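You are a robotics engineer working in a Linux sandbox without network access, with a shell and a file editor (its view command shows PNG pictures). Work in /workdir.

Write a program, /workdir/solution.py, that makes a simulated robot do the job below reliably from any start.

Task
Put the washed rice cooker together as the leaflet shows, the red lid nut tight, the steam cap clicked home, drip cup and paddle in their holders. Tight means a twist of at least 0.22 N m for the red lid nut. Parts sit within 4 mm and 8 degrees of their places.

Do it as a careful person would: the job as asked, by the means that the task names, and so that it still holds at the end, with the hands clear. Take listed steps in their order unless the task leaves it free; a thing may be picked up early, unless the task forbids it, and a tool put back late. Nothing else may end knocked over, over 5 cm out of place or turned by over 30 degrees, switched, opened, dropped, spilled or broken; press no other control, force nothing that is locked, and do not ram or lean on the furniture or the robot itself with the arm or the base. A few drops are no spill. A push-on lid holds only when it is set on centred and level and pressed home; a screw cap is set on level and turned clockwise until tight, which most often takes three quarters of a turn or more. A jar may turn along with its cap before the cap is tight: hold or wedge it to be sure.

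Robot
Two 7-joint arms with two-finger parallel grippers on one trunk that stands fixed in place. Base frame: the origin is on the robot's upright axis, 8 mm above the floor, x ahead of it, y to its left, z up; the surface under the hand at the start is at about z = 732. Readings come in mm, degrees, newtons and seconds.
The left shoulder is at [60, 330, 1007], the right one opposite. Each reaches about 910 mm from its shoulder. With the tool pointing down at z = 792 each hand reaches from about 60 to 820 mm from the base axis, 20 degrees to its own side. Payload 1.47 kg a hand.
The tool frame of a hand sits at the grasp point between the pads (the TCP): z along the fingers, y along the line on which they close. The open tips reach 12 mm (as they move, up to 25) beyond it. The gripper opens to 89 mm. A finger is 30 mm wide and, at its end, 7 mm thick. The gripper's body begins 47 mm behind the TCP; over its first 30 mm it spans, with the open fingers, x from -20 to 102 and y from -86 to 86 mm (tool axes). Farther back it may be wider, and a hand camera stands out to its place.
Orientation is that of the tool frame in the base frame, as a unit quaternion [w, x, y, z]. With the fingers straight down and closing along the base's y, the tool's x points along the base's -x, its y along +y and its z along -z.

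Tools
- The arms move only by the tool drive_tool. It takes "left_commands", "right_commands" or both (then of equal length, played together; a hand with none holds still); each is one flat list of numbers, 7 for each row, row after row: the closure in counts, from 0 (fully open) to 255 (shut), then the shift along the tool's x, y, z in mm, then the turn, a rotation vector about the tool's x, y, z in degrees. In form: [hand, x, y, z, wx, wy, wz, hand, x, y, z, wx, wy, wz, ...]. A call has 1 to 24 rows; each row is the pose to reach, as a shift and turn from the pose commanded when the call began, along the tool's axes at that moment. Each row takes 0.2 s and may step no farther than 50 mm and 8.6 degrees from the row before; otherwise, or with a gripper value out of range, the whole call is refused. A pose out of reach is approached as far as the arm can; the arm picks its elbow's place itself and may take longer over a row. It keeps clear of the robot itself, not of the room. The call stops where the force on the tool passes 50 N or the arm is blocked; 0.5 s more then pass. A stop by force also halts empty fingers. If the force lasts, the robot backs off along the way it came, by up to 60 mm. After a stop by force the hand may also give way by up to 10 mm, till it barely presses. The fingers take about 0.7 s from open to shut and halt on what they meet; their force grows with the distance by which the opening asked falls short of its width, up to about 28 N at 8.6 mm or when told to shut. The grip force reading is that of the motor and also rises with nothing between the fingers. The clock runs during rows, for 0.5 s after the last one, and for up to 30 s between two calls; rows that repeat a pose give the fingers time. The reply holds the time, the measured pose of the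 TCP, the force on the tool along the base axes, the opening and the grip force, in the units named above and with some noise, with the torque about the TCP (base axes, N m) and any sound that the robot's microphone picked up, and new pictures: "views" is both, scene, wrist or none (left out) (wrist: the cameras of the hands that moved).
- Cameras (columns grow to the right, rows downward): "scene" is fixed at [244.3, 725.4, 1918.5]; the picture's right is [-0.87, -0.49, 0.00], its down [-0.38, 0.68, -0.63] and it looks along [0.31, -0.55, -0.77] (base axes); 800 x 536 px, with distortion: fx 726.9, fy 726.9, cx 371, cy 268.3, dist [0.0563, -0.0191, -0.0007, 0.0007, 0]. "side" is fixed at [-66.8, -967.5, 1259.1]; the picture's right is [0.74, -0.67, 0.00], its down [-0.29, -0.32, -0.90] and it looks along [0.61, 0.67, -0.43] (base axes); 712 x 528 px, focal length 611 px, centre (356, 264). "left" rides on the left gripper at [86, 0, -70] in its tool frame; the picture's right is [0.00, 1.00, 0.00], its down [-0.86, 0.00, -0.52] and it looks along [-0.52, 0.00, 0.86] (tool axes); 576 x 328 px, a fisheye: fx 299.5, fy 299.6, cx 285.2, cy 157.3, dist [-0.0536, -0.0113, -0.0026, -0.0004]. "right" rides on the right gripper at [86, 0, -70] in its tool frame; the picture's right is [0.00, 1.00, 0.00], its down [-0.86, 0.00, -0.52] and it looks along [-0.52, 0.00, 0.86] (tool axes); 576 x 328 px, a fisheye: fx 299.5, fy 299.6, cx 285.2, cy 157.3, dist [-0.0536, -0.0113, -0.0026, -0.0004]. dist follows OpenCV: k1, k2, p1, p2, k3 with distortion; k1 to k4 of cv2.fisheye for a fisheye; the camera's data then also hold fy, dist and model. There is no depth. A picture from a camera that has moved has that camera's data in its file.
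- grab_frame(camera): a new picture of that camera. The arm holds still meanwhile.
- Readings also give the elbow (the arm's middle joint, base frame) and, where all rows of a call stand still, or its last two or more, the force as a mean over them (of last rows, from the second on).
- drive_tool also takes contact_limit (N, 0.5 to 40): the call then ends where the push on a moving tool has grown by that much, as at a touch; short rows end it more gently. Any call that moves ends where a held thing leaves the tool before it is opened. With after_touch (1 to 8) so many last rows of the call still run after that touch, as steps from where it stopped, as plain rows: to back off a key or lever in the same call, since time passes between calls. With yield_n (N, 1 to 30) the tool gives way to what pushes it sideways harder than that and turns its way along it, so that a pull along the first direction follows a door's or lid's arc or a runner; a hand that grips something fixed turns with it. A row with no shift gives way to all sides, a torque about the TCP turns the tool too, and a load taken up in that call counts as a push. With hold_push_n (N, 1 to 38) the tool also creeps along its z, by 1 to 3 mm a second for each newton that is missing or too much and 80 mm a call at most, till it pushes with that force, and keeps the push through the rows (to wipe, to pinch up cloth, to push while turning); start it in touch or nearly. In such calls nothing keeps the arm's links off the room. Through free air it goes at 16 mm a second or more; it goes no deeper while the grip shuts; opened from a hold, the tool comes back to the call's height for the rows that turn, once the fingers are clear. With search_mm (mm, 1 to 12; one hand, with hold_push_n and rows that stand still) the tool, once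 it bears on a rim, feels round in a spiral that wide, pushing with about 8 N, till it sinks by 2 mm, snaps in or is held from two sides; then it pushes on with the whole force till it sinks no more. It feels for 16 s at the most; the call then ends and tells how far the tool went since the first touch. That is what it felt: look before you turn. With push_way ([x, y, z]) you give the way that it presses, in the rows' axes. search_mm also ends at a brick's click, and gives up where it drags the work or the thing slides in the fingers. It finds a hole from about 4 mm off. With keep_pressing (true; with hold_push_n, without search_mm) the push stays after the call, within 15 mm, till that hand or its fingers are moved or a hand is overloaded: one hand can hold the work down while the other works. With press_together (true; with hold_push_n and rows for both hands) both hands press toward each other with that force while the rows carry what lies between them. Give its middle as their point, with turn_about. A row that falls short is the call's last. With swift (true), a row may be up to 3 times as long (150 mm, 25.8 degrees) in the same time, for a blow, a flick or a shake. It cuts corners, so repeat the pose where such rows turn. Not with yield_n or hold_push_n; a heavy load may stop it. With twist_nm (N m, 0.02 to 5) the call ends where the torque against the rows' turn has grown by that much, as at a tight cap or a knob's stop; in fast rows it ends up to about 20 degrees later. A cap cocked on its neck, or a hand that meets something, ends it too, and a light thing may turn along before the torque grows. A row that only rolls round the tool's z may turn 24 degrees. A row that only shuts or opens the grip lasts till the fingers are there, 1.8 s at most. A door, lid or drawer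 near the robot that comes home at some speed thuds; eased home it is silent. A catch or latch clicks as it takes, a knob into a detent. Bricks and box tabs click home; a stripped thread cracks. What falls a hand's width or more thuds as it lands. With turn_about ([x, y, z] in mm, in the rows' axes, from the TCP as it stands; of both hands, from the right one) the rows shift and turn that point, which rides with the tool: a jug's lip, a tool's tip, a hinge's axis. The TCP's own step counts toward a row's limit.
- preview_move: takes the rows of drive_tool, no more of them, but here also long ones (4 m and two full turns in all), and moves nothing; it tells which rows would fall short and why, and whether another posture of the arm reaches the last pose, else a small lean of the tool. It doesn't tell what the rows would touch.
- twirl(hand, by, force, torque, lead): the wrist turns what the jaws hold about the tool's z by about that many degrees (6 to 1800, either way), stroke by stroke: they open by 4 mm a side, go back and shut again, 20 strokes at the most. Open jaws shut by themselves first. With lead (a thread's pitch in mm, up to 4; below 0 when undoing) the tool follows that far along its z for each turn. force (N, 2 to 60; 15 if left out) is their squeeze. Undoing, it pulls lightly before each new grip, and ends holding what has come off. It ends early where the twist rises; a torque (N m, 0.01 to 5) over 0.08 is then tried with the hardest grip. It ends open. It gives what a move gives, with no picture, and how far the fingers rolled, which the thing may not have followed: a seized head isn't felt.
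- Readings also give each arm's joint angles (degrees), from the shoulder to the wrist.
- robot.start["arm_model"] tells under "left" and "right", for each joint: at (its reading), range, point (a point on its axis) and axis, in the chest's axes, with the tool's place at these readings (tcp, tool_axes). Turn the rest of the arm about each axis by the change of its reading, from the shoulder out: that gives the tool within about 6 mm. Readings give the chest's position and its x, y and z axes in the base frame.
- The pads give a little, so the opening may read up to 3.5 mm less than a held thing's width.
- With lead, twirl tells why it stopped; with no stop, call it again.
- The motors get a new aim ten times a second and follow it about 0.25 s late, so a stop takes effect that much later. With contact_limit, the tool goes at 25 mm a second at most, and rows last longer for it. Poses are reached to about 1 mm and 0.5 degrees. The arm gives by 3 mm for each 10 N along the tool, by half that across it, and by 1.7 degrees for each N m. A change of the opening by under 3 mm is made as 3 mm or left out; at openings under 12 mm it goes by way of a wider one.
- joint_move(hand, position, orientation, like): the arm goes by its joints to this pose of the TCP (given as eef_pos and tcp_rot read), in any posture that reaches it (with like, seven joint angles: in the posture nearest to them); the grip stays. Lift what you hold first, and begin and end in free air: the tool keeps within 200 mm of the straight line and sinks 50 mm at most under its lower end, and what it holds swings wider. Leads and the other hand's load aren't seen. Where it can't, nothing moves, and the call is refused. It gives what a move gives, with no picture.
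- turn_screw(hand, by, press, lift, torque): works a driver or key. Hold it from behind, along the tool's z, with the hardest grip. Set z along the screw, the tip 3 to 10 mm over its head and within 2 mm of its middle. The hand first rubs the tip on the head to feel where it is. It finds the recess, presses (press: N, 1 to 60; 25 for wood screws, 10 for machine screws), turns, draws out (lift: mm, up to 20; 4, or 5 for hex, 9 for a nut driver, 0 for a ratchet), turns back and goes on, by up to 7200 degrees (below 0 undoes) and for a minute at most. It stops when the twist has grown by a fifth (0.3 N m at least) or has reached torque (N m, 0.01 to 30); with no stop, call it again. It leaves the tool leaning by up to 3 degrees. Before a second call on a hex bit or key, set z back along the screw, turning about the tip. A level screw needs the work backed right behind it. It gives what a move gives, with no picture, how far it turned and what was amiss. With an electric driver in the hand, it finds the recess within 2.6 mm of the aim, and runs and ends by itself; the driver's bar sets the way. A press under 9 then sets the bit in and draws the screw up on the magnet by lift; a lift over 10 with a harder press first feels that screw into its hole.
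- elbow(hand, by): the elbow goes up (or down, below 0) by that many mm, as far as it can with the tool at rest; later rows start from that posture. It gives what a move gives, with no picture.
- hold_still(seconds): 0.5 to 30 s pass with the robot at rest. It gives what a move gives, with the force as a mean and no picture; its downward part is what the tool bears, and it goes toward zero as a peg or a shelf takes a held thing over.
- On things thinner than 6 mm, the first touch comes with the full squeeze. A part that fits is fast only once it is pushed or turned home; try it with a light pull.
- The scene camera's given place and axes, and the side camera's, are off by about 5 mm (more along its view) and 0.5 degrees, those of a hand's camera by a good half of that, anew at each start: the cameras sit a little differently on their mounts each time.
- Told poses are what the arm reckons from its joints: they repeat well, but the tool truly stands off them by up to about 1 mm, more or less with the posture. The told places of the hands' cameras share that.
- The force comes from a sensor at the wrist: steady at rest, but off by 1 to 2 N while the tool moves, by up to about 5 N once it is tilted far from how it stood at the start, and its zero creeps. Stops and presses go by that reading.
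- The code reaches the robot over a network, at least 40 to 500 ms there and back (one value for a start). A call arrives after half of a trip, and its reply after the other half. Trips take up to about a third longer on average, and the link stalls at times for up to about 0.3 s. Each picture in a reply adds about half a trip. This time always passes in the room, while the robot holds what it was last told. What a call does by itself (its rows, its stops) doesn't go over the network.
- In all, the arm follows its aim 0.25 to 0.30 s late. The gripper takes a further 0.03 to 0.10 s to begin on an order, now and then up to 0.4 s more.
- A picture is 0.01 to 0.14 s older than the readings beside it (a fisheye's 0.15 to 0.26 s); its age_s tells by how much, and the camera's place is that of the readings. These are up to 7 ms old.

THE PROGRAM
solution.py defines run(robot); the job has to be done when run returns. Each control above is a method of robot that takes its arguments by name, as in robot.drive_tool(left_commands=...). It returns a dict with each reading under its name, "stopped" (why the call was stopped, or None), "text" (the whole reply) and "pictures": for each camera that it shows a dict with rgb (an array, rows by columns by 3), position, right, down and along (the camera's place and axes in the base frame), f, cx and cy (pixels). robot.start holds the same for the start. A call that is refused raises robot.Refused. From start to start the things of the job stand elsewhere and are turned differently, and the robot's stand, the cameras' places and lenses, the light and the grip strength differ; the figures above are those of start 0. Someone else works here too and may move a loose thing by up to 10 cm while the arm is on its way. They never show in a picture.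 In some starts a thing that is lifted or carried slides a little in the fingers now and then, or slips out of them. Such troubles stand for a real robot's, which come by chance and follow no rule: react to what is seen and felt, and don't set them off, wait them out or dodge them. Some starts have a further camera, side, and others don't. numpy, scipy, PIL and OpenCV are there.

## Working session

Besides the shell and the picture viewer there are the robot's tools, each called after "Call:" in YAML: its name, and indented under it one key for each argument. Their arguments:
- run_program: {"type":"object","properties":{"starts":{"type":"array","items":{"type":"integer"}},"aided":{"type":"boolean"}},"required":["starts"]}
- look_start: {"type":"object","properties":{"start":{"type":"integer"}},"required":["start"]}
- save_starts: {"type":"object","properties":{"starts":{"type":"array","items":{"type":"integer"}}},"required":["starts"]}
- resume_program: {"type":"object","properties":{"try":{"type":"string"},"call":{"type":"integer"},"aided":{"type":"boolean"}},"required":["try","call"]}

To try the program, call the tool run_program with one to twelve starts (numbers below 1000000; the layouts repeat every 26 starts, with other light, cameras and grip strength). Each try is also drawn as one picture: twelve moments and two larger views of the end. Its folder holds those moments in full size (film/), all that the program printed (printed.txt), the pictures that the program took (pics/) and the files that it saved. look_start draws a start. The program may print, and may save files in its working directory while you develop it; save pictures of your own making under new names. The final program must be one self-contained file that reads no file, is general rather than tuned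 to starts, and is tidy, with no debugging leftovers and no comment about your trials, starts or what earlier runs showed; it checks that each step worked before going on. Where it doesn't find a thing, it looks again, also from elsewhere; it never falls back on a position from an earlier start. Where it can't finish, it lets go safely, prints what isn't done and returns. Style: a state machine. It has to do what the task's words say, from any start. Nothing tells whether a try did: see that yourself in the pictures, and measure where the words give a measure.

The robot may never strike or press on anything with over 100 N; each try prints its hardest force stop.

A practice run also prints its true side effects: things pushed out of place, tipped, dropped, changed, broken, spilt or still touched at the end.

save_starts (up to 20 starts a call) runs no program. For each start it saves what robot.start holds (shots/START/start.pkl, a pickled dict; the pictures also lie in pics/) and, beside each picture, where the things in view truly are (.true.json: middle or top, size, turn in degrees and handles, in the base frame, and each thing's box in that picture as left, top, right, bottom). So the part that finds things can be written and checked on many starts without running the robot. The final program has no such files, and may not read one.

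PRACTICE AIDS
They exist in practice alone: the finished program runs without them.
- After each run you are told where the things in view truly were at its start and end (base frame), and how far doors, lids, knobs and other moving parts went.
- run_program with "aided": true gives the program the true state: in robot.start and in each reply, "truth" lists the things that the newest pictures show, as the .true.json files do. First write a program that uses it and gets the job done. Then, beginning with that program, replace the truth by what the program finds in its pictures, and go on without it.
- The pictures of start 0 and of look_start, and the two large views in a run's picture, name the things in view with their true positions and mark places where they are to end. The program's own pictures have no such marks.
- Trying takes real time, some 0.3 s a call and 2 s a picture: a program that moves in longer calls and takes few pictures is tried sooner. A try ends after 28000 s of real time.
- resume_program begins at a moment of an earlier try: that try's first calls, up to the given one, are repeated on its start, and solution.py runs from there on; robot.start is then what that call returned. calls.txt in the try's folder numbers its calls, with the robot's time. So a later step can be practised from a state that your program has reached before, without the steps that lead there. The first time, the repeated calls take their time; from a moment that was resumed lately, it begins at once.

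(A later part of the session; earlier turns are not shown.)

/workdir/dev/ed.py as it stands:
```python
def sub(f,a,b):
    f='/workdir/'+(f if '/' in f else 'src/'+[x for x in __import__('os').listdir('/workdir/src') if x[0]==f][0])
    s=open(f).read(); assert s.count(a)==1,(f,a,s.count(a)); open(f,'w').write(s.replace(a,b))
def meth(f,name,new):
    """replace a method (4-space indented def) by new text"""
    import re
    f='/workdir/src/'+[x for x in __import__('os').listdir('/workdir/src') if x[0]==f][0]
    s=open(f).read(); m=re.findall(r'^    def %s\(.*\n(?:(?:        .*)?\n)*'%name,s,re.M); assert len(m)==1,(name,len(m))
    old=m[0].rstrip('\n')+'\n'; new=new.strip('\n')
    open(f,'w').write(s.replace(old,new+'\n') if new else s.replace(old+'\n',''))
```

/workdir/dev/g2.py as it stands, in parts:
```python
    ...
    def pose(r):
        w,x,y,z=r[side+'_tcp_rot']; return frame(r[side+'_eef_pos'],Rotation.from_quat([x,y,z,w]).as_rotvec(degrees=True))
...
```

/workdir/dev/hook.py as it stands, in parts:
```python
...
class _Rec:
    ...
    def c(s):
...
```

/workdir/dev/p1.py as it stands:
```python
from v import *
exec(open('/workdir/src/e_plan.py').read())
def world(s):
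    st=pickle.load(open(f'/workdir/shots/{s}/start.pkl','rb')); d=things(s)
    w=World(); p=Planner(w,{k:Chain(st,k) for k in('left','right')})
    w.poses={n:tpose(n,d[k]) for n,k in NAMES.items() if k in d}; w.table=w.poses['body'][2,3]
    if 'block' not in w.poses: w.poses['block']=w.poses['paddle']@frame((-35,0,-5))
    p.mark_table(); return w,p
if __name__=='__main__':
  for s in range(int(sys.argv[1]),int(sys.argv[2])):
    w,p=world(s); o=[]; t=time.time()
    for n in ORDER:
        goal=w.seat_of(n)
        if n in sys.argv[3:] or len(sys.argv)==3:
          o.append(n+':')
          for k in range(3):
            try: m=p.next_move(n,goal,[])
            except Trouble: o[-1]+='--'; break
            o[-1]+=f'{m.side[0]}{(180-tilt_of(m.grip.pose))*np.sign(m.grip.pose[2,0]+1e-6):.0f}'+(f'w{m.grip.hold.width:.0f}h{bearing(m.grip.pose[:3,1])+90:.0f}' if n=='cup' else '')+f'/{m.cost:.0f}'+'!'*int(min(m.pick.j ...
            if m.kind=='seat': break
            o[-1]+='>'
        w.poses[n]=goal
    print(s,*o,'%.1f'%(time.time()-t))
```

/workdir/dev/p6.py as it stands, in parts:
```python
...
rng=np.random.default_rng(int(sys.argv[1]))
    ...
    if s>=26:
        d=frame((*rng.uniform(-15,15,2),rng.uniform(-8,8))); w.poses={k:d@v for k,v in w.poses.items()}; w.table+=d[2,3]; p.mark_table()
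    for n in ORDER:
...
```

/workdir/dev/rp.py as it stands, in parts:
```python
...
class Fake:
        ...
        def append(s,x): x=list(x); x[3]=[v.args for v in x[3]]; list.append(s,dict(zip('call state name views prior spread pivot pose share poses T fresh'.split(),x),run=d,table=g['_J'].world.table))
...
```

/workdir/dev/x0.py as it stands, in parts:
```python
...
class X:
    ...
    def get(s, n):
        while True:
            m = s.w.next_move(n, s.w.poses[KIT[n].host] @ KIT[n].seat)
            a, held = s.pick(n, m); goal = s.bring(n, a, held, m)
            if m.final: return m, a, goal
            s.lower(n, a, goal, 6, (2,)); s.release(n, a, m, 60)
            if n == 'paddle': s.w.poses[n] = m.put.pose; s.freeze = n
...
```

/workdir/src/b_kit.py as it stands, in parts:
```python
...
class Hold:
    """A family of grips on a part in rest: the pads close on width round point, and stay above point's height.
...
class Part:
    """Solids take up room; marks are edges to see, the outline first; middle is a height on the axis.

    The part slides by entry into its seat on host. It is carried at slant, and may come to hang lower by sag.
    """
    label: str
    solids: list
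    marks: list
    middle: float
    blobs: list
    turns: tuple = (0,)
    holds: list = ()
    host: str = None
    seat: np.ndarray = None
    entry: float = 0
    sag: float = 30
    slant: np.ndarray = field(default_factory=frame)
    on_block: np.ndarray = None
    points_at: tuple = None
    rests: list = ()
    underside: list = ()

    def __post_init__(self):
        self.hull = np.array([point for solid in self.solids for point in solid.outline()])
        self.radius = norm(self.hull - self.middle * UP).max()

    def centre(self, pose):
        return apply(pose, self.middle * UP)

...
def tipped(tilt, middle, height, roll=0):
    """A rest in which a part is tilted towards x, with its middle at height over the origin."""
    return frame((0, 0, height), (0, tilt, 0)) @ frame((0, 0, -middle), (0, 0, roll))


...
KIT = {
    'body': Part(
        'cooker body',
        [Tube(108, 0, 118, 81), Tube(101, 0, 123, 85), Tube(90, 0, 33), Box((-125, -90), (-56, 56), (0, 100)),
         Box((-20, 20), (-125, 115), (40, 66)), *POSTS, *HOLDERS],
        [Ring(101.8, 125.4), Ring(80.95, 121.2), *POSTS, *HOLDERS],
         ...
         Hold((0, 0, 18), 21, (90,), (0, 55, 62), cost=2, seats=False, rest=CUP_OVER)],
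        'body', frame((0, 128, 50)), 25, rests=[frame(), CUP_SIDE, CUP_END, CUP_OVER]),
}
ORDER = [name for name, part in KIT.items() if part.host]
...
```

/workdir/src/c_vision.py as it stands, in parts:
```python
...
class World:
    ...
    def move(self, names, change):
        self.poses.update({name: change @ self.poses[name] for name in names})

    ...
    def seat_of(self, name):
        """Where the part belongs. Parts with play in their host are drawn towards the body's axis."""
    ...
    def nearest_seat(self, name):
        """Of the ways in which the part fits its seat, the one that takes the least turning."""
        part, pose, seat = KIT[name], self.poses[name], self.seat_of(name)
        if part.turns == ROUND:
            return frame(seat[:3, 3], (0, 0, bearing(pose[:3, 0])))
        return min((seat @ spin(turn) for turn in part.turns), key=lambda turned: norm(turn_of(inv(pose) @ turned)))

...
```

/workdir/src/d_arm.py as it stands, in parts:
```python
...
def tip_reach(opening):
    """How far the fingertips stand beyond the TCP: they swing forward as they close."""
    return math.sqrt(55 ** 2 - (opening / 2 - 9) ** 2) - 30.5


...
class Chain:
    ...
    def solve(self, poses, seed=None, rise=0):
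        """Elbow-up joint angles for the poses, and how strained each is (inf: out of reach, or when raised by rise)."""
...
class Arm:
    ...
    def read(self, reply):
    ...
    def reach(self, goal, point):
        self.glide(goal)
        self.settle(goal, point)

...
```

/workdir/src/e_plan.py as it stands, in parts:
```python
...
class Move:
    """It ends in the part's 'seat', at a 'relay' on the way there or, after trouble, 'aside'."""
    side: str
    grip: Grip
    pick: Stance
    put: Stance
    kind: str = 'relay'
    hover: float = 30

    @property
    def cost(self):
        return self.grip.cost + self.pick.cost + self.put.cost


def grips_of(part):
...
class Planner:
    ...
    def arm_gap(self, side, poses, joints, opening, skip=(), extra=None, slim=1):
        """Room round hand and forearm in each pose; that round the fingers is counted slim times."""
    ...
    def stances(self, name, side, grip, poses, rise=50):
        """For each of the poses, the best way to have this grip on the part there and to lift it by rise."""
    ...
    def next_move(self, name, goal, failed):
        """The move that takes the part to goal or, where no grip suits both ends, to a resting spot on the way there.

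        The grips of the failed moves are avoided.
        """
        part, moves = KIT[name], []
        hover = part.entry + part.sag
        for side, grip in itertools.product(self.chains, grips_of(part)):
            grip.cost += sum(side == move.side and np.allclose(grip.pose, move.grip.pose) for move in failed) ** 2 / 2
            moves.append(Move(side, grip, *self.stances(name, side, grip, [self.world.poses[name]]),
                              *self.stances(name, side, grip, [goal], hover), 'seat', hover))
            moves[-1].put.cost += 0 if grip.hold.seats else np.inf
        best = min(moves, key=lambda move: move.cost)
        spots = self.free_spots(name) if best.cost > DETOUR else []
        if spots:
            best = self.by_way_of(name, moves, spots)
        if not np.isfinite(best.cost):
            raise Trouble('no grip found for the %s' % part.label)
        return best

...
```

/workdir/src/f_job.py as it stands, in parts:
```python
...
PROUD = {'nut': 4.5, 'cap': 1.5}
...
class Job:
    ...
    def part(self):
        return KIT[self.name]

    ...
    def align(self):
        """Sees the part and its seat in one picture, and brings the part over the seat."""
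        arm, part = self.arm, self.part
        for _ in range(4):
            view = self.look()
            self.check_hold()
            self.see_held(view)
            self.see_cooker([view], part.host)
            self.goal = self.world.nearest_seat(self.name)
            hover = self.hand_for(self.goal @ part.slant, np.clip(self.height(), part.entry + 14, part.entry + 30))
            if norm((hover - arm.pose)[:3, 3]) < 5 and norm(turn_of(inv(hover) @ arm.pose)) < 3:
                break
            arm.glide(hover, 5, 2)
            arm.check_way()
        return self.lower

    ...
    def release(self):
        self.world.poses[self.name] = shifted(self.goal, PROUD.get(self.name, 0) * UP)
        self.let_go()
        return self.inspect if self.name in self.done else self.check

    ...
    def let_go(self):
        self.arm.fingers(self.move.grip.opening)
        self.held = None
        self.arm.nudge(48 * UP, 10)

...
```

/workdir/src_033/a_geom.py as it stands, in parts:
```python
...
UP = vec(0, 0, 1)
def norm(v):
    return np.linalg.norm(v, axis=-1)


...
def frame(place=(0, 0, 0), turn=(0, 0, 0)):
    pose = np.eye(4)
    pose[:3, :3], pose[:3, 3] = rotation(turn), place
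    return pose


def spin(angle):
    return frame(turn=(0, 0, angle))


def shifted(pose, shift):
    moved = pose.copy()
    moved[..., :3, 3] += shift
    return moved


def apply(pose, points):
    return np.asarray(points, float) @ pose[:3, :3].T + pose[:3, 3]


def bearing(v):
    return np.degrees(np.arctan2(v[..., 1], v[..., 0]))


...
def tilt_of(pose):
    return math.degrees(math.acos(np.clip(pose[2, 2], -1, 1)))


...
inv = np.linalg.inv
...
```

```bash
cd /workdir/dev; cat > q.py <<'E'
from p1 import *
for s in sorted(map(int,os.listdir('/workdir/shots')),key=lambda s:(s%26,s)):
    if s%26 in(19,0,1,2,15):
        w,p=world(s); print(s,w.poses['cup'][:3,3],round(bearing(w.poses['cup'][:3,0])),w.poses['body'][:3,3],p.chains['right'].shoulder)
w,p=world(19); base=dict(w.poses); t=w.table
for dz in(-20,-10,0,10,20):
  o=[]
  for dx in(-10,-5,0,5,10):
    w.poses={k:frame((dx,0,dz))@v for k,v in base.items()}; w.table=t+dz
    for m in ORDER[:-1]: w.poses[m]=w.seat_of(m)
    try: m=p.next_move('cup',w.seat_of('cup'),[]); o.append('%.0f'%m.cost)
    except Trouble: o.append('--')
  print(t+dz,o)
E
python q.py; grep -h "truly" /workdir/runs/030_start45/*.txt | head -2 | cut -c1-100; ls /workdir/runs/030_start45
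```

```text
0 [ 722. -618.  732.] -35 [ 677.25 -192.23  732.  ] [  60.1  -330.22 1006.9 ]
26 [ 722. -618.  732.] -35 [ 677.25 -192.23  732.  ] [  59.9  -330.02 1006.9 ]
104 [ 722. -618.  732.] -35 [ 677.25 -192.23  732.  ] [  60.   -330.12 1007.1 ]
1 [ 826. -521.  744.] -1 [ 712.5 -100.5  744. ] [  60.1 -329.9 1007.1]
53 [ 826. -521.  744.] -1 [ 712.5 -100.5  744. ] [  60.  -330.1 1006.9]
105 [ 826. -521.  744.] -1 [ 712.5 -100.5  744. ] [  60.  -330.  1007.1]
2 [ 768. -633.  735.] 11 [ 670.13 -164.52  735.  ] [  59.87 -330.21 1007.1 ]
106 [ 768. -633.  735.] 11 [ 670.13 -164.52  735.  ] [  59.87 -330.11 1007.1 ]
15 [ 934. -373.  733.] 31 [649.77  20.71 733.  ] [  60.13 -329.91 1006.9 ]
119 [ 934. -373.  733.] 31 [649.77  20.71 733.  ] [  59.93 -330.01 1006.8 ]
1003 [ 934. -373.  733.] 31 [649.77  20.71 733.  ] [  60.03 -330.01 1007.  ]
19 [ 859. -625.  750.] -4 [ 733.87 -211.08  750.  ] [  60.2  -330.08 1006.8 ]
730.0 ['4', '4', '5', '5', '--']
740.0 ['4', '4', '4', '--', '--']
750.0 ['4', '4', '4', '--', '--']
760.0 ['4', '4', '--', '--', '--']
770.0 ['4', '4', '--', '--', '--']
calls.txt
film
film.png
log.pkl
pics
printed.txt
solution.py
```

```bash
cd /workdir/dev; cat > q.py <<'E'
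from p1 import *
D={}
for s in range(26):
    w,p=world(s)
    for n in KIT: D.setdefault(n,[]).append((round(min(norm(KIT[n].centre(w.poses[n])-c.shoulder) for c in p.chains.values())),s))
for n in D: d=sorted(D[n]); print(n,d[0],d[13][0],d[-6:])
E
python q.py
```

```text
body (629, 7) 673 [(697, 19), (701, 9), (701, 21), (705, 1), (707, 24), (708, 23)]
block (528, 12) 613 [(641, 22), (644, 4), (650, 1), (653, 21), (655, 2), (691, 19)]
pot (782, 16) 852 [(881, 19), (884, 6), (885, 0), (886, 15), (889, 17), (903, 2)]
insert (543, 23) 649 [(688, 22), (693, 7), (697, 11), (704, 19), (708, 0), (731, 2)]
gasket (499, 3) 585 [(608, 21), (613, 9), (624, 1), (634, 10), (651, 15), (663, 14)]
plate (761, 4) 803 [(834, 10), (838, 17), (840, 1), (857, 23), (867, 14), (868, 15)]
lid (618, 7) 679 [(708, 15), (709, 16), (710, 12), (711, 25), (719, 23), (724, 24)]
nut (462, 9) 553 [(591, 2), (634, 12), (638, 8), (650, 23), (720, 0), (732, 18)]
cap (493, 23) 582 [(608, 4), (610, 1), (612, 6), (618, 21), (627, 2), (655, 19)]
pin (486, 12) 580 [(610, 4), (612, 2), (613, 22), (618, 21), (624, 1), (656, 19)]
weight (488, 9) 662 [(705, 21), (708, 20), (712, 3), (726, 4), (745, 8), (761, 2)]
paddle (552, 12) 636 [(665, 6), (671, 4), (673, 1), (680, 21), (681, 2), (719, 19)]
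cup (726, 7) 825 [(868, 25), (879, 16), (880, 24), (883, 19), (901, 14), (910, 15)]
```

```bash
cd /workdir/dev; cat > q.py <<'E'
from p1 import *
w,p=world(19); base=dict(w.poses); t=w.table
for dx in(0,8):
    w.poses={k:frame((dx,0,0))@v for k,v in base.items()}
    for m in ORDER[:-1]: w.poses[m]=w.seat_of(m)
    for side in ('right','left'):
      for g in grips_of(KIT['cup']):
        if tilt_of(g.hold.rest): continue
        a=p.stances('cup',side,g,[w.poses['cup']])[0]; b=p.stances('cup',side,g,[w.seat_of('cup')],55)[0]
        if np.isfinite(min(a.cost,b.cost)): print(dx,side,g.hold.point,g.hold.width,round(180-tilt_of(g.pose)),round(bearing(g.pose[:3,1])+90),'%.1f %.1f'%(a.cost,b.cost),a.joints.round())
E
python q.py
```

```text
0 right (0, 5, 37) 50 20 90 inf 3.3 [0. 0. 0. 0. 0. 0. 0.]
0 right (0, 0, 30) 22 45 0 1.9 inf [-22.  70.   3.  52.  34.  18. -47.]
0 right (-14, 0, 30) 22 35 0 2.1 inf [-23.  71.   1.  45.  18.  32. -31.]
0 right (-14, 0, 30) 22 45 0 1.6 inf [-23.  66.   4.  59.  39.  15. -53.]
0 right (-14, 0, 30) 22 55 0 3.0 inf [-23.  65.   8.  60.  77.   9. -91.]
0 right (-14, 0, 30) 22 65 0 4.1 inf [ -25.   66.    9.   58.  115.   14. -131.]
0 right (-10, 0, 28) 22 45 -45 2.1 inf [-16.  70.  -3.  49. -45.  29.  67.]
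0 right (-10, 0, 28) 22 55 -45 2.2 inf [-15.  68.  -5.  55. -71.  24.  93.]
0 right (-10, 0, 28) 22 65 -45 2.8 inf [-14.  68.  -5.  57. -96.  28. 117.]
0 right (-10, 0, 28) 22 45 -30 1.7 inf [-19.  67.  -3.  58. -34.  13.  45.]
0 right (-10, 0, 28) 22 55 -30 3.3 inf [-18.  67.  -9.  58. -73.   5.  87.]
0 right (-10, 0, 28) 22 65 -30 5.0 inf [ -15.   68.  -12.   54. -119.    9.  136.]
0 right (-10, 0, 28) 22 45 -15 1.8 inf [-21.  66.   1.  62.   5.   7.  -6.]
0 right (-10, 0, 28) 22 55 -15 2.7 inf [-23.  67.   4.  69.   1. -11.  -5.]
0 right (-10, 0, 28) 22 65 -15 2.7 inf [-23.  72.   3.  68.  -3. -25.  -1.]
0 right (-10, 0, 28) 22 45 15 2.3 inf [-26.  71.   3.  46.  45.  32. -69.]
0 right (-10, 0, 28) 22 55 15 2.3 inf [-27.  69.   4.  53.  70.  28. -93.]
0 right (-10, 0, 28) 22 65 15 2.8 inf [ -28.   69.    5.   55.   92.   31. -115.]
8 right (0, 0, 30) 22 45 0 2.1 inf [-22.  73.   3.  47.  31.  20. -44.]
8 right (-14, 0, 30) 22 45 0 1.7 inf [-22.  68.   3.  55.  36.  17. -50.]
8 right (-14, 0, 30) 22 55 0 3.1 inf [-23.  67.   7.  57.  72.   9. -87.]
8 right (-14, 0, 30) 22 65 0 4.3 inf [ -25.   68.    9.   55.  112.   13. -127.]
8 right (-10, 0, 28) 22 45 -45 2.6 inf [-16.  73.  -3.  43. -42.  31.  64.]
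8 right (-10, 0, 28) 22 55 -45 2.4 inf [-15.  70.  -5.  51. -68.  25.  90.]
8 right (-10, 0, 28) 22 65 -45 3.1 inf [-14.  70.  -5.  53. -93.  28. 114.]
8 right (-10, 0, 28) 22 45 -30 1.8 inf [-19.  69.  -3.  54. -32.  15.  43.]
8 right (-10, 0, 28) 22 55 -30 3.3 inf [-18.  69.  -9.  56. -68.   6.  82.]
8 right (-10, 0, 28) 22 65 -30 5.1 inf [ -16.   70.  -12.   51. -113.    8.  130.]
8 right (-10, 0, 28) 22 45 -15 1.9 inf [-20.  68.   0.  58.   4.   9.  -5.]
8 right (-10, 0, 28) 22 55 -15 2.8 inf [-22.  69.   3.  65.   1.  -9.  -5.]
8 right (-10, 0, 28) 22 65 -15 2.8 inf [-22.  73.   3.  65.  -3. -23.  -1.]
8 right (-10, 0, 28) 22 45 15 2.8 inf [-25.  75.   3.  40.  42.  34. -66.]
8 right (-10, 0, 28) 22 55 15 2.6 inf [-26.  71.   4.  49.  67.  28. -90.]
8 right (-10, 0, 28) 22 65 15 3.1 inf [ -28.   71.    5.   52.   90.   31. -112.]
```

```bash
cd /workdir/dev; cat > q.py <<'E'
from p1 import *
D={}
for s in range(26):
    w,p=world(s)
    D.setdefault('bx',[]).append((round(w.poses['body'][0,3]),s)); D.setdefault('by',[]).append((round(w.poses['body'][1,3]),s)); D.setdefault('yaw',[]).append((round(bearing(w.poses['body'][:3,0])),s))
    for n in ORDER:
        w.poses[n]=w.seat_of(n)
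    for n in ('cup','paddle','nut'): D.setdefault(n,[]).append((round(min(norm((w.poses[n][:3,3]-c.shoulder)[:2]) for c in p.chains.values())),s))
for n in D: print(n,[x[0] for x in sorted(D[n])])
print(sorted(zip(*[[x[0] for x in D[k]] for k in('bx','by','yaw')]))[-10:])
E
python q.py
```

```text
bx [650, 653, 653, 655, 659, 663, 664, 670, 671, 672, 677, 677, 678, 682, 682, 682, 683, 684, 688, 688, 690, 693, 712, 712, 718, 734]
by [-242, -238, -228, -211, -192, -190, -185, -178, -175, -170, -165, -164, -148, -125, -125, -123, -120, -118, -110, -100, -78, -37, -36, -34, 1, 21]
yaw [-12, -11, -9, -8, -8, -8, -7, -5, -4, -4, -2, -2, -2, -1, 0, 0, 0, 1, 2, 2, 3, 4, 5, 8, 9, 9]
cup [600, 618, 637, 638, 652, 657, 660, 665, 672, 675, 679, 681, 682, 682, 689, 691, 694, 697, 701, 704, 710, 717, 719, 726, 734, 740]
paddle [581, 585, 591, 596, 602, 605, 606, 606, 606, 609, 612, 618, 621, 623, 625, 631, 634, 641, 647, 649, 652, 652, 656, 660, 660, 666]
nut [613, 615, 622, 624, 628, 631, 632, 632, 638, 639, 639, 644, 645, 658, 662, 663, 664, 666, 666, 677, 684, 684, 688, 692, 693, 694]
[(683, -228, -8), (684, -164, 0), (688, -123, -1), (688, -34, 5), (690, -120, 3), (693, -125, -2), (712, -125, -2), (712, -100, 0), (718, -110, 1), (734, -211, -11)]
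```

```bash
cd /workdir/dev; cat > q.py <<'E'
from p1 import *
w,p=world(19); base=dict(w.poses); P=KIT['cup']
for y,z in((5,37),(10,37),(14,37),(10,40),(14,40)):
  o=[]
  for lean in(20,24,27,30,34):
    P.holds=[Hold((0,y,z),50,(90,),(lean,))]; g=grips_of(P)[0]; best=None
    for dx in range(-20,60,4):
        w.poses={k:frame((dx,0,0))@v for k,v in base.items()}
        for m in ORDER[:-1]: w.poses[m]=w.seat_of(m)
        h=w.seat_of('cup')@g.pose; j,st=p.chains['right'].solve([h],rise=55)
        if np.isfinite(st[0]): best=(dx,round(p.arm_gap('right',h[None],j,g.opening,('cup',))[0],1))
    o.append((lean,best and (best[0],float(best[1])),apply(g.pose,[(-15,0,tip_reach(50)),(15,0,tip_reach(50))])[:,1:].round().astype(int).tolist()))
  print(y,z,o)
E
python q.py
```

```text
5 37 [(20, (0, 5.0), [[-3, 37], [25, 47]]), (24, (8, 0.3), [[-2, 37], [26, 49]]), (27, (12, -3.4), [[-1, 37], [26, 51]]), (30, (16, -7.1), [[0, 37], [26, 52]]), (34, (24, -12.2), [[2, 37], [27, 54]])]
10 37 [(20, (-4, 8.7), [[2, 37], [30, 47]]), (24, (4, 4.2), [[3, 37], [31, 49]]), (27, (12, 0.7), [[4, 37], [31, 51]]), (30, (16, -3.0), [[5, 37], [31, 52]]), (34, (24, -8.3), [[7, 37], [32, 54]])]
14 37 [(20, (-4, 9.9), [[6, 37], [34, 47]]), (24, (4, 7.2), [[7, 37], [35, 49]]), (27, (8, 3.8), [[8, 37], [35, 51]]), (30, (16, 0.0), [[9, 37], [35, 52]]), (34, (20, -7.4), [[11, 37], [36, 54]])]
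10 40 [(20, (-4, 10.8), [[2, 40], [30, 50]]), (24, (4, 6.1), [[3, 40], [31, 52]]), (27, (12, 2.4), [[4, 40], [31, 54]]), (30, (16, -1.4), [[5, 40], [31, 55]]), (34, (20, -6.5), [[7, 40], [32, 57]])]
14 40 [(20, (-4, 12.7), [[6, 40], [34, 50]]), (24, (4, 9.2), [[7, 40], [35, 52]]), (27, (8, 5.7), [[8, 40], [35, 54]]), (30, (12, 1.9), [[9, 40], [35, 55]]), (34, (20, -4.5), [[11, 40], [36, 57]])]
```

```bash
cd /workdir/dev; cat > e_.py <<'E'
from ed import *
sub('b','''    The part slides by entry into its seat on host. It is carried at slant, and may come to hang lower by sag.
''','''    The part slides by entry into its seat on host; it may do so at cant, which takes less reach.
    It is carried at slant, and may come to hang lower by sag.
''')
sub('b','''    on_block: np.ndarray = None
''','''    cant: np.ndarray = field(default_factory=frame)
    on_block: np.ndarray = None
''')
sub('b','''frame((0, 128, 50)), 25, rests=''','''frame((0, 128, 50)), 25, cant=tipped(-6, 10, 12), rests=''')
sub('e','''    hover: float = 30
''','''    hover: float = 30
    cant: np.ndarray = field(default_factory=frame)
''')
sub('e','''            moves.append(Move(side, grip, *self.stances(name, side, grip, [self.world.poses[name]]),
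                              *self.stances(name, side, grip, [goal], hover), 'seat', hover))
            moves[-1].put.cost += 0 if grip.hold.seats else np.inf
''','''            pick, = self.stances(name, side, grip, [self.world.poses[name]])
            for cant in [frame()] + [part.cant] * (tilt_of(part.cant) > 0):
                put, = self.stances(name, side, grip, [goal @ cant], hover)
                put.cost += tilt_of(cant) if grip.hold.seats else np.inf
                if np.isfinite(put.cost):
                    break
            moves.append(Move(side, grip, pick, put, 'seat', hover, cant))
''')
sub('f','''            self.goal = self.world.nearest_seat(self.name)
            hover''','''            self.goal = self.world.nearest_seat(self.name) @ self.move.cant
            hover''')
sub('f','''shifted(self.goal, PROUD.get(self.name, 0) * UP)
        self.let_go()''','''shifted(self.goal @ inv(self.move.cant), PROUD.get(self.name, 0) * UP)
        self.let_go()''')
s=open('p6.py').read()
s=s.replace("d=frame((*rng.uniform(-15,15,2),rng.uniform(-8,8)));","d=frame((680+rng.uniform(-20,20),-120+rng.uniform(-40,40),rng.uniform(-8,8)),(0,0,rng.uniform(-4,4)))@frame((-680,120,0));\n        for k in('pot','cup','lid','plate'): w.poses[k]=w.poses[k]@spin(rng.uniform(-12,12))\n       ")
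open('p6.py','w').write(s)
E
python e_.py; timeout 560 python p6.py 26 104 > /tmp/a.txt & timeout 560 python p6.py 104 182 > /tmp/b.txt; wait; echo; cat /tmp/a.txt /tmp/b.txt | grep -c . ; cat /tmp/a.txt /tmp/b.txt | grep -E 'NOWAY|J6|--'
```

```text
0
```

```bash
cd /workdir; ls; wc -l src/*; cat dev/p6.py; cat dev/mk.sh
```

```text
dev
old
pics
runs
shots
solution.py
src
src_022
src_023
src_030
src_031
src_032
src_033
start0
  182 src/a_geom.py
  240 src/b_kit.py
  477 src/c_vision.py
  219 src/d_arm.py
  250 src/e_plan.py
  539 src/f_job.py
 1907 total
from p1 import *
from types import SimpleNamespace as NS
rng=np.random.default_rng(int(sys.argv[1]))
for s in range(int(sys.argv[1]),int(sys.argv[2])):
    w,p=world(s%26); o=[]; t=time.time()
    if s>=26:
        d=frame((680+rng.uniform(-20,20),-120+rng.uniform(-40,40),rng.uniform(-8,8)),(0,0,rng.uniform(-4,4)))@frame((-680,120,0));
        for k in('pot','cup','lid','plate'): w.poses[k]=w.poses[k]@spin(rng.uniform(-12,12))
        w.poses={k:d@v for k,v in w.poses.items()}; w.table+=d[2,3]; p.mark_table()
    for n in ORDER:
        goal=w.seat_of(n); P=KIT[n]
        if n in sys.argv[3:] or len(sys.argv)==3:
          o.append(n+':')
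          for k in range(3):
            try: m=p.next_move(n,goal,[])
            except Trouble: o[-1]+='--'; break
            o[-1]+=f'{m.side[0]}{(180-tilt_of(m.grip.pose))*np.sign(m.grip.pose[2,0]+1e-6):.0f}'
            c=p.chains[m.side]; a=shifted(m.pick.pose@P.slant@m.grip.pose,50*UP); ja=c.solve([a],m.pick.joints)[0][0]
            b=shifted(m.put.pose@P.slant@m.grip.pose,m.hover*UP); jb,st=c.solve([b],m.put.joints)
            try:
                assert np.isfinite(st[0]); g=min(ja[5],jb[0,5])>10
                way=p.route(NS(chain=c,aim=a,joints=ja,side=m.side,width=m.grip.hold.width),b,jb[0],(n,inv(m.grip.pose)),g)
                o[-1]+='%s^%.0f'%('!' if not g else 'J6' if min(y[1][5] for x in way for y in x)<10 else '',max(x[1][0][2,3] for x in way)-w.table)
            except Trouble as e: o[-1]+=' NOWAY'
            w.poses[n]=m.put.pose
            if m.kind=='seat': break
            o[-1]+='>'
        w.poses[n]=goal
    print(s,*o)
cd /workdir; cat src/a_geom.py src/b_kit.py src/d_arm.py src/c_vision.py src/e_plan.py src/f_job.py > solution.py
if [ "$1" != final ]; then cat dev/hook.py dev/model.py >> solution.py; echo >> solution.py; echo "$1" >> solution.py; fi
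python -c "import solution"
```

```bash
cd /workdir; cat src/e_plan.py
```

```text
# ---------------------------------------------------------------- planning

DETOUR = 5
GLANCES = [(0, 22), (45, 55), (-45, 55), (0, 38), (0, 55), (0, 5), (0, 68)]


@dataclass
class Grip:
    """The hand's pose in the frame of the part that it holds."""
    pose: np.ndarray
    hold: Hold
    cost: float

    @property
    def opening(self):
        return self.hold.width + self.hold.play


@dataclass
class Stance:
    """An arm's posture with which it has a grip on a part that lies at pose."""
    pose: np.ndarray
    joints: np.ndarray
    cost: float


@dataclass
class Move:
    """It ends in the part's 'seat', at a 'relay' on the way there or, after trouble, 'aside'."""
    side: str
    grip: Grip
    pick: Stance
    put: Stance
    kind: str = 'relay'
    hover: float = 30
    cant: np.ndarray = field(default_factory=frame)

    @property
    def cost(self):
        return self.grip.cost + self.pick.cost + self.put.cost


def grips_of(part):
    grips = []
    for hold in part.holds:
        for heading, lean in itertools.product(hold.headings, hold.leans):
            hand, tip = tool(heading, lean), tip_reach(hold.width)
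            bite = apply(hand, (-13 * np.clip(lean / 40, -1, 1), 0, tip - max(abs(lean) - 50, 0) * .35))
            bite[2] = apply(hand, [(-15, 0, tip), (15, 0, tip)])[:, 2].min()
            skew = 0 if hold.cost < ASKEW else abs(wrap(2 * heading)) / 2
            pose = inv(hold.rest) @ shifted(hand, hold.point - bite)
            grips.append(Grip(pose, hold, hold.cost + (lean / 45) ** 2 + skew / 15))
    return grips


def way_off(hand):
    """The steepest way in which a hand can leave a grip, sliding along its pads."""
    return unit(UP - hand[2, 1] * hand[:3, 1])


class Planner:
    """Chooses grips, resting spots and ways for the arms."""

    def __init__(self, world, chains):
        self.world, self.chains = world, chains
        self.area = None

    def arm_gap(self, side, poses, joints, opening, skip=(), extra=None, slim=1):
        """Room round hand and forearm in each pose; that round the fingers is counted slim times."""
        tools, points, _ = self.chains[side].forward(joints)
        spheres = hand_spheres(opening)
        centres = spheres[:, :3] @ poses[:, :3, :3].transpose(0, 2, 1) + poses[:, None, :3, 3]
        forearm = np.linspace(points[:, 5], points[:, 3], 5, axis=1) + (poses - tools)[:, None, :3, 3]
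        centres, radii = np.concatenate([centres, forearm], 1), np.r_[spheres[:, 3], [55] * 5]
        gap = np.minimum(self.world.gap(centres, skip, extra), centres[..., 2] - self.world.table) - radii
        return (gap * np.where(radii < 7, slim, 1)).min(1)

    def stances(self, name, side, grip, poses, rise=50):
        """For each of the poses, the best way to have this grip on the part there and to lift it by rise."""
        part, chain = KIT[name], self.chains[side]
        options = (np.array(poses)[:, None] @ np.array([spin(turn) for turn in part.turns])).reshape(-1, 4, 4)
        hands = options @ grip.pose
        joints, cost = np.zeros((len(options), 7)), np.full(len(options), np.inf)
        near = (hands[:, 2, 2] < .05) & (norm(hands[:, :3, 3] - 247 * hands[:, :3, 2] - chain.shoulder) < 720) \
            & (abs(hands[:, 2, 1]) < np.where(abs(options[:, 2, 2]) < .2, .2, .6))
        if near.any():
            joints[near], cost[near] = chain.solve(hands[near], rise=rise)
            if tilt_of(part.slant):
                cost[near] += chain.solve(options[near] @ part.slant @ grip.pose, joints[near], rise)[1] / 4
        found = []
        for pose, rows in zip(poses, np.arange(len(options)).reshape(len(poses), -1)):
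            some = rows[np.isfinite(cost[rows])]
            if len(some):
                gap = self.arm_gap(side, hands[some], joints[some], grip.opening, extra={name: pose}, slim=3)
                cost[some] += np.where(gap > 1, 4 / np.maximum(gap, 1), np.inf) + 3 * abs(hands[some, 2, 1])
            best = rows[cost[rows].argmin()]
            found.append(Stance(options[best], joints[best], cost[best]))
        return found

    def viewpoints(self, place, distance, skip):
        """(side, pose, joints) from which a hand's camera has the place in the middle of its picture, best first."""
        found = []
        for side, chain in sorted(self.chains.items(), key=lambda item: norm(place - item[1].shoulder)):
            hands = np.array([tool(bearing(place - chain.shoulder) + aside, lean) for aside, lean in GLANCES])
            hands[:, :3, 3] = place - hands[:, :3, :3] @ (CAMERA_AT + distance * CAMERA_ALONG)
            joints, strain = chain.solve(hands)
            usable = np.isfinite(strain) & (self.arm_gap(side, hands, joints, OPEN) > 30)
            found += [(side, hands[i], joints[i]) for i in np.flatnonzero(usable)]
        found.sort(key=lambda viewpoint: not self.world.in_sight(place, apply(viewpoint[1], CAMERA_AT), skip))
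        return found if len(found) > 2 or distance > 450 else found + self.viewpoints(place, distance + 70, skip)

    def poke(self, place, side):
        """(side, pose, point of the tool) with which shut fingers best press down on place; side is preferred."""
        options = []
        for (name, chain), lean in itertools.product(self.chains.items(), (0, 20, 35, 50)):
            tip = vec(-15 * (lean > 0), 0, tip_reach(0))
            hands = np.array([tool(bearing(place - chain.shoulder) + aside, lean) for aside in (0, 30, -30, 60, -60)])
            hands[:, :3, 3] = place - hands[:, :3, :3] @ tip
            joints, strain = chain.solve(hands, rise=40)
            gap = self.arm_gap(name, hands, joints, 0, ('cap',), slim=3)
            cost = strain + np.where(gap > 6, 10 / np.maximum(gap, 6), np.inf) + lean / 100 + 2 * (name != side)
            options.append((cost.min(), name, hands[cost.argmin()], tip))
        return min(options, key=lambda option: option[0])[1:]

    def free_spots(self, name):
        """Poses in which the part can rest on the table, within reach of both arms and no more upset than it is."""
        part, spots, chosen = KIT[name], [], []
        upset = max(tilt_of(self.world.poses[name]), tilt_of(part.attitudes()[0])) + 15
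        attitudes = [pose for pose in part.attitudes() if tilt_of(pose) < upset]
        places = itertools.product(range(400, 720, 40), range(-440, 441, 40))
        for place in sorted(places, key=lambda place: math.dist(place, (520, 0))):
            if len(chosen) < 8 and all(math.dist(place, other) > 110 for other in chosen):
                for pose in frame((*place, self.world.table)) @ attitudes:
                    points = apply(pose, part.hull)
                    if self.world.gap(np.vstack([points, points.mean(0)]), (name,)).min() > 30 and self.on_table(points):
                        spots.append(pose)
                        chosen += [place] * (place not in chosen)
        return spots

    def on_table(self, points):
        return all(cv2.pointPolygonTest(self.area, (x, y), False) >= 0 for x, y, _ in points)

    def mark_table(self):
        """Whatever lies between the things as they were found is table."""
        feet = [apply(pose, KIT[name].solids[0].outline()) for name, pose in self.world.poses.items()]
        self.area = cv2.convexHull(np.vstack(feet)[:, :2].astype(np.float32))

    def next_move(self, name, goal, failed):
        """The move that takes the part to goal or, where no grip suits both ends, to a resting spot on the way there.

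        The grips of the failed moves are avoided.
        """
        part, moves = KIT[name], []
        hover = part.entry + part.sag
        for side, grip in itertools.product(self.chains, grips_of(part)):
            grip.cost += sum(side == move.side and np.allclose(grip.pose, move.grip.pose) for move in failed) ** 2 / 2
            pick, = self.stances(name, side, grip, [self.world.poses[name]])
            for cant in [frame()] + [part.cant] * (tilt_of(part.cant) > 0):
                put, = self.stances(name, side, grip, [goal @ cant], hover)
                put.cost += tilt_of(cant) if grip.hold.seats else np.inf
                if np.isfinite(put.cost):
                    break
            moves.append(Move(side, grip, pick, put, 'seat', hover, cant))
        best = min(moves, key=lambda move: move.cost)
        spots = self.free_spots(name) if best.cost > DETOUR else []
        if spots:
            best = self.by_way_of(name, moves, spots)
        if not np.isfinite(best.cost):
            raise Trouble('no grip found for the %s' % part.label)
        return best

    def by_way_of(self, name, moves, spots):
        """The first of the cheapest series of moves, where the grip may be changed at any of the spots."""
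        upset = tilt_of(self.world.poses[name]) + 15
        moves = sorted(moves, key=lambda move: move.grip.cost + move.pick.cost)[:8] \
            + sorted(moves, key=lambda move: move.grip.cost + move.put.cost)[:8] \
            + [move for move in moves if move.grip.hold.cost < ASKEW and 45 < tilt_of(move.grip.hold.rest) < upset]
        stances = [self.stances(name, move.side, move.grip, spots) + [move.put] for move in moves]
        costs = np.array([[stance.cost for stance in row] for row in stances])
        grips, to_go = vec(*(move.grip.cost for move in moves)), np.r_[[np.inf] * len(spots), 0]
        for _ in range(3):
            to_go[:-1] = DETOUR / 2 + (costs[:, :-1].T + grips + (costs + to_go).min(1)).min(1)
        totals = (costs + to_go).T + grips + [move.pick.cost for move in moves]
        spot, way = np.unravel_index(totals.argmin(), totals.shape)
        if spot == len(spots) or not np.isfinite(totals.min()):
            return moves[way]
        return Move(moves[way].side, moves[way].grip, moves[way].pick, stances[way][spot])

    def way_out(self, name, move):
        """A move that ends the given one on a free spot of the table or, failing that, where it began.

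        It comes down from high enough for the part to hang anyhow, where the arm reaches that high.
        """
        high = min(norm(apply(inv(move.grip.pose), KIT[name].hull) - PAD).max() + 15, 180)
        for spots, hover in itertools.product((self.free_spots(name), [move.pick.pose]), (high, min(high, 90))):
            put = min(self.stances(name, move.side, move.grip, spots, hover) if spots else [],
                      key=lambda stance: stance.cost, default=None)
            if put and np.isfinite(put.cost):
                return Move(move.side, move.grip, move.pick, put, 'aside', hover)
        return Move(move.side, move.grip, move.pick, move.pick, 'aside', 50)

    def way_up(self, name, pose, up):
        """The shortest shift along the table after which nothing is in the way of lifting the part along up."""
        shifts = np.array(grid((32, 8), (32, 8), 0))
        column = apply(pose, KIT[name].hull) + np.arange(5, 130, 12)[:, None, None] * up
        gaps = self.world.gap(column + shifts[:, None, None], (name,)).min((1, 2))
        return shifts[(np.minimum(gaps, 8) - norm(shifts) / 8).argmax()]

    def route(self, arm, goal, joints, load, gentle):
        """Legs from one (pose, joints) to the next of a low way to goal that keeps the arm and its load clear.

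        A load is (name, pose in hand). A gentle way rises and falls in straight lines.
        """
        chain, start, end = arm.chain, (arm.aim, arm.joints), (goal, joints)
        skip = load[:1] if load else ()

        def room(poses, postures):
            gap = self.arm_gap(arm.side, poses, postures, min(arm.width, OPEN), skip)
            if load:
                points = np.array([apply(pose @ load[1], KIT[load[0]].hull) for pose in poses])
                gap = np.minimum(gap, self.world.leeway(points, load[0]).min(1))
            return gap

        def raised(pose, seed):
            """The pose itself and some above it, drawn towards the shoulder where they are out of reach."""
            inward = unit((chain.shoulder - pose[:3, 3]) * (1, 1, 0))
            found = [(0, (pose, seed))]
            for rise in (40, 90, 140, 200, 270, 340):
                poses = [shifted(pose, rise * UP + back * inward) for back in (0, 12, 30, 60, 110)]
                postures, strain = chain.solve(poses, found[-1][1][1], rise=1)
                found += [(rise, (poses[i], postures[i])) for i in np.flatnonzero(np.isfinite(strain))[:1]]
            return found

        ends = room(*map(np.array, zip(start, end)))
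        pairs = sorted(itertools.product(raised(*start), raised(*end)),
                       key=lambda pair: sum(rise + 30 * (rise > 0) for rise, _ in pair)
                       + 2 * bool(load) * max(pose[2, 3] for _, (pose, _) in pair))
        for margin, slope in ((min(KIT[load[0]].sag, 45) if load else 22, .25), (15, .1), (6, .05)):
            for (rise, out), (fall, over) in pairs:
                up, down = ((out[0], arm.joints), (over[0], joints)) if gentle else (out, over)
                legs = [(start, up)] * (rise > 0) + [(out, over)] + [(down, end)] * (fall > 0)
                poses, postures = map(np.concatenate, zip(*(
                    chain.between(a, b, np.linspace(0, 1, 6 + int(np.abs(b[1] - a[1]).max() / 2))) for a, b in legs)))
                needed = np.minimum(ends[0] - 4 + slope * norm((poses - poses[0])[:, :2, 3]),
                                    ends[1] - 4 + slope * norm((poses - poses[-1])[:, :2, 3]))
                if (room(poses, postures) > np.minimum(needed, margin)).all():
                    return legs
        raise Trouble('no clear way for the %s arm' % arm.side)
```

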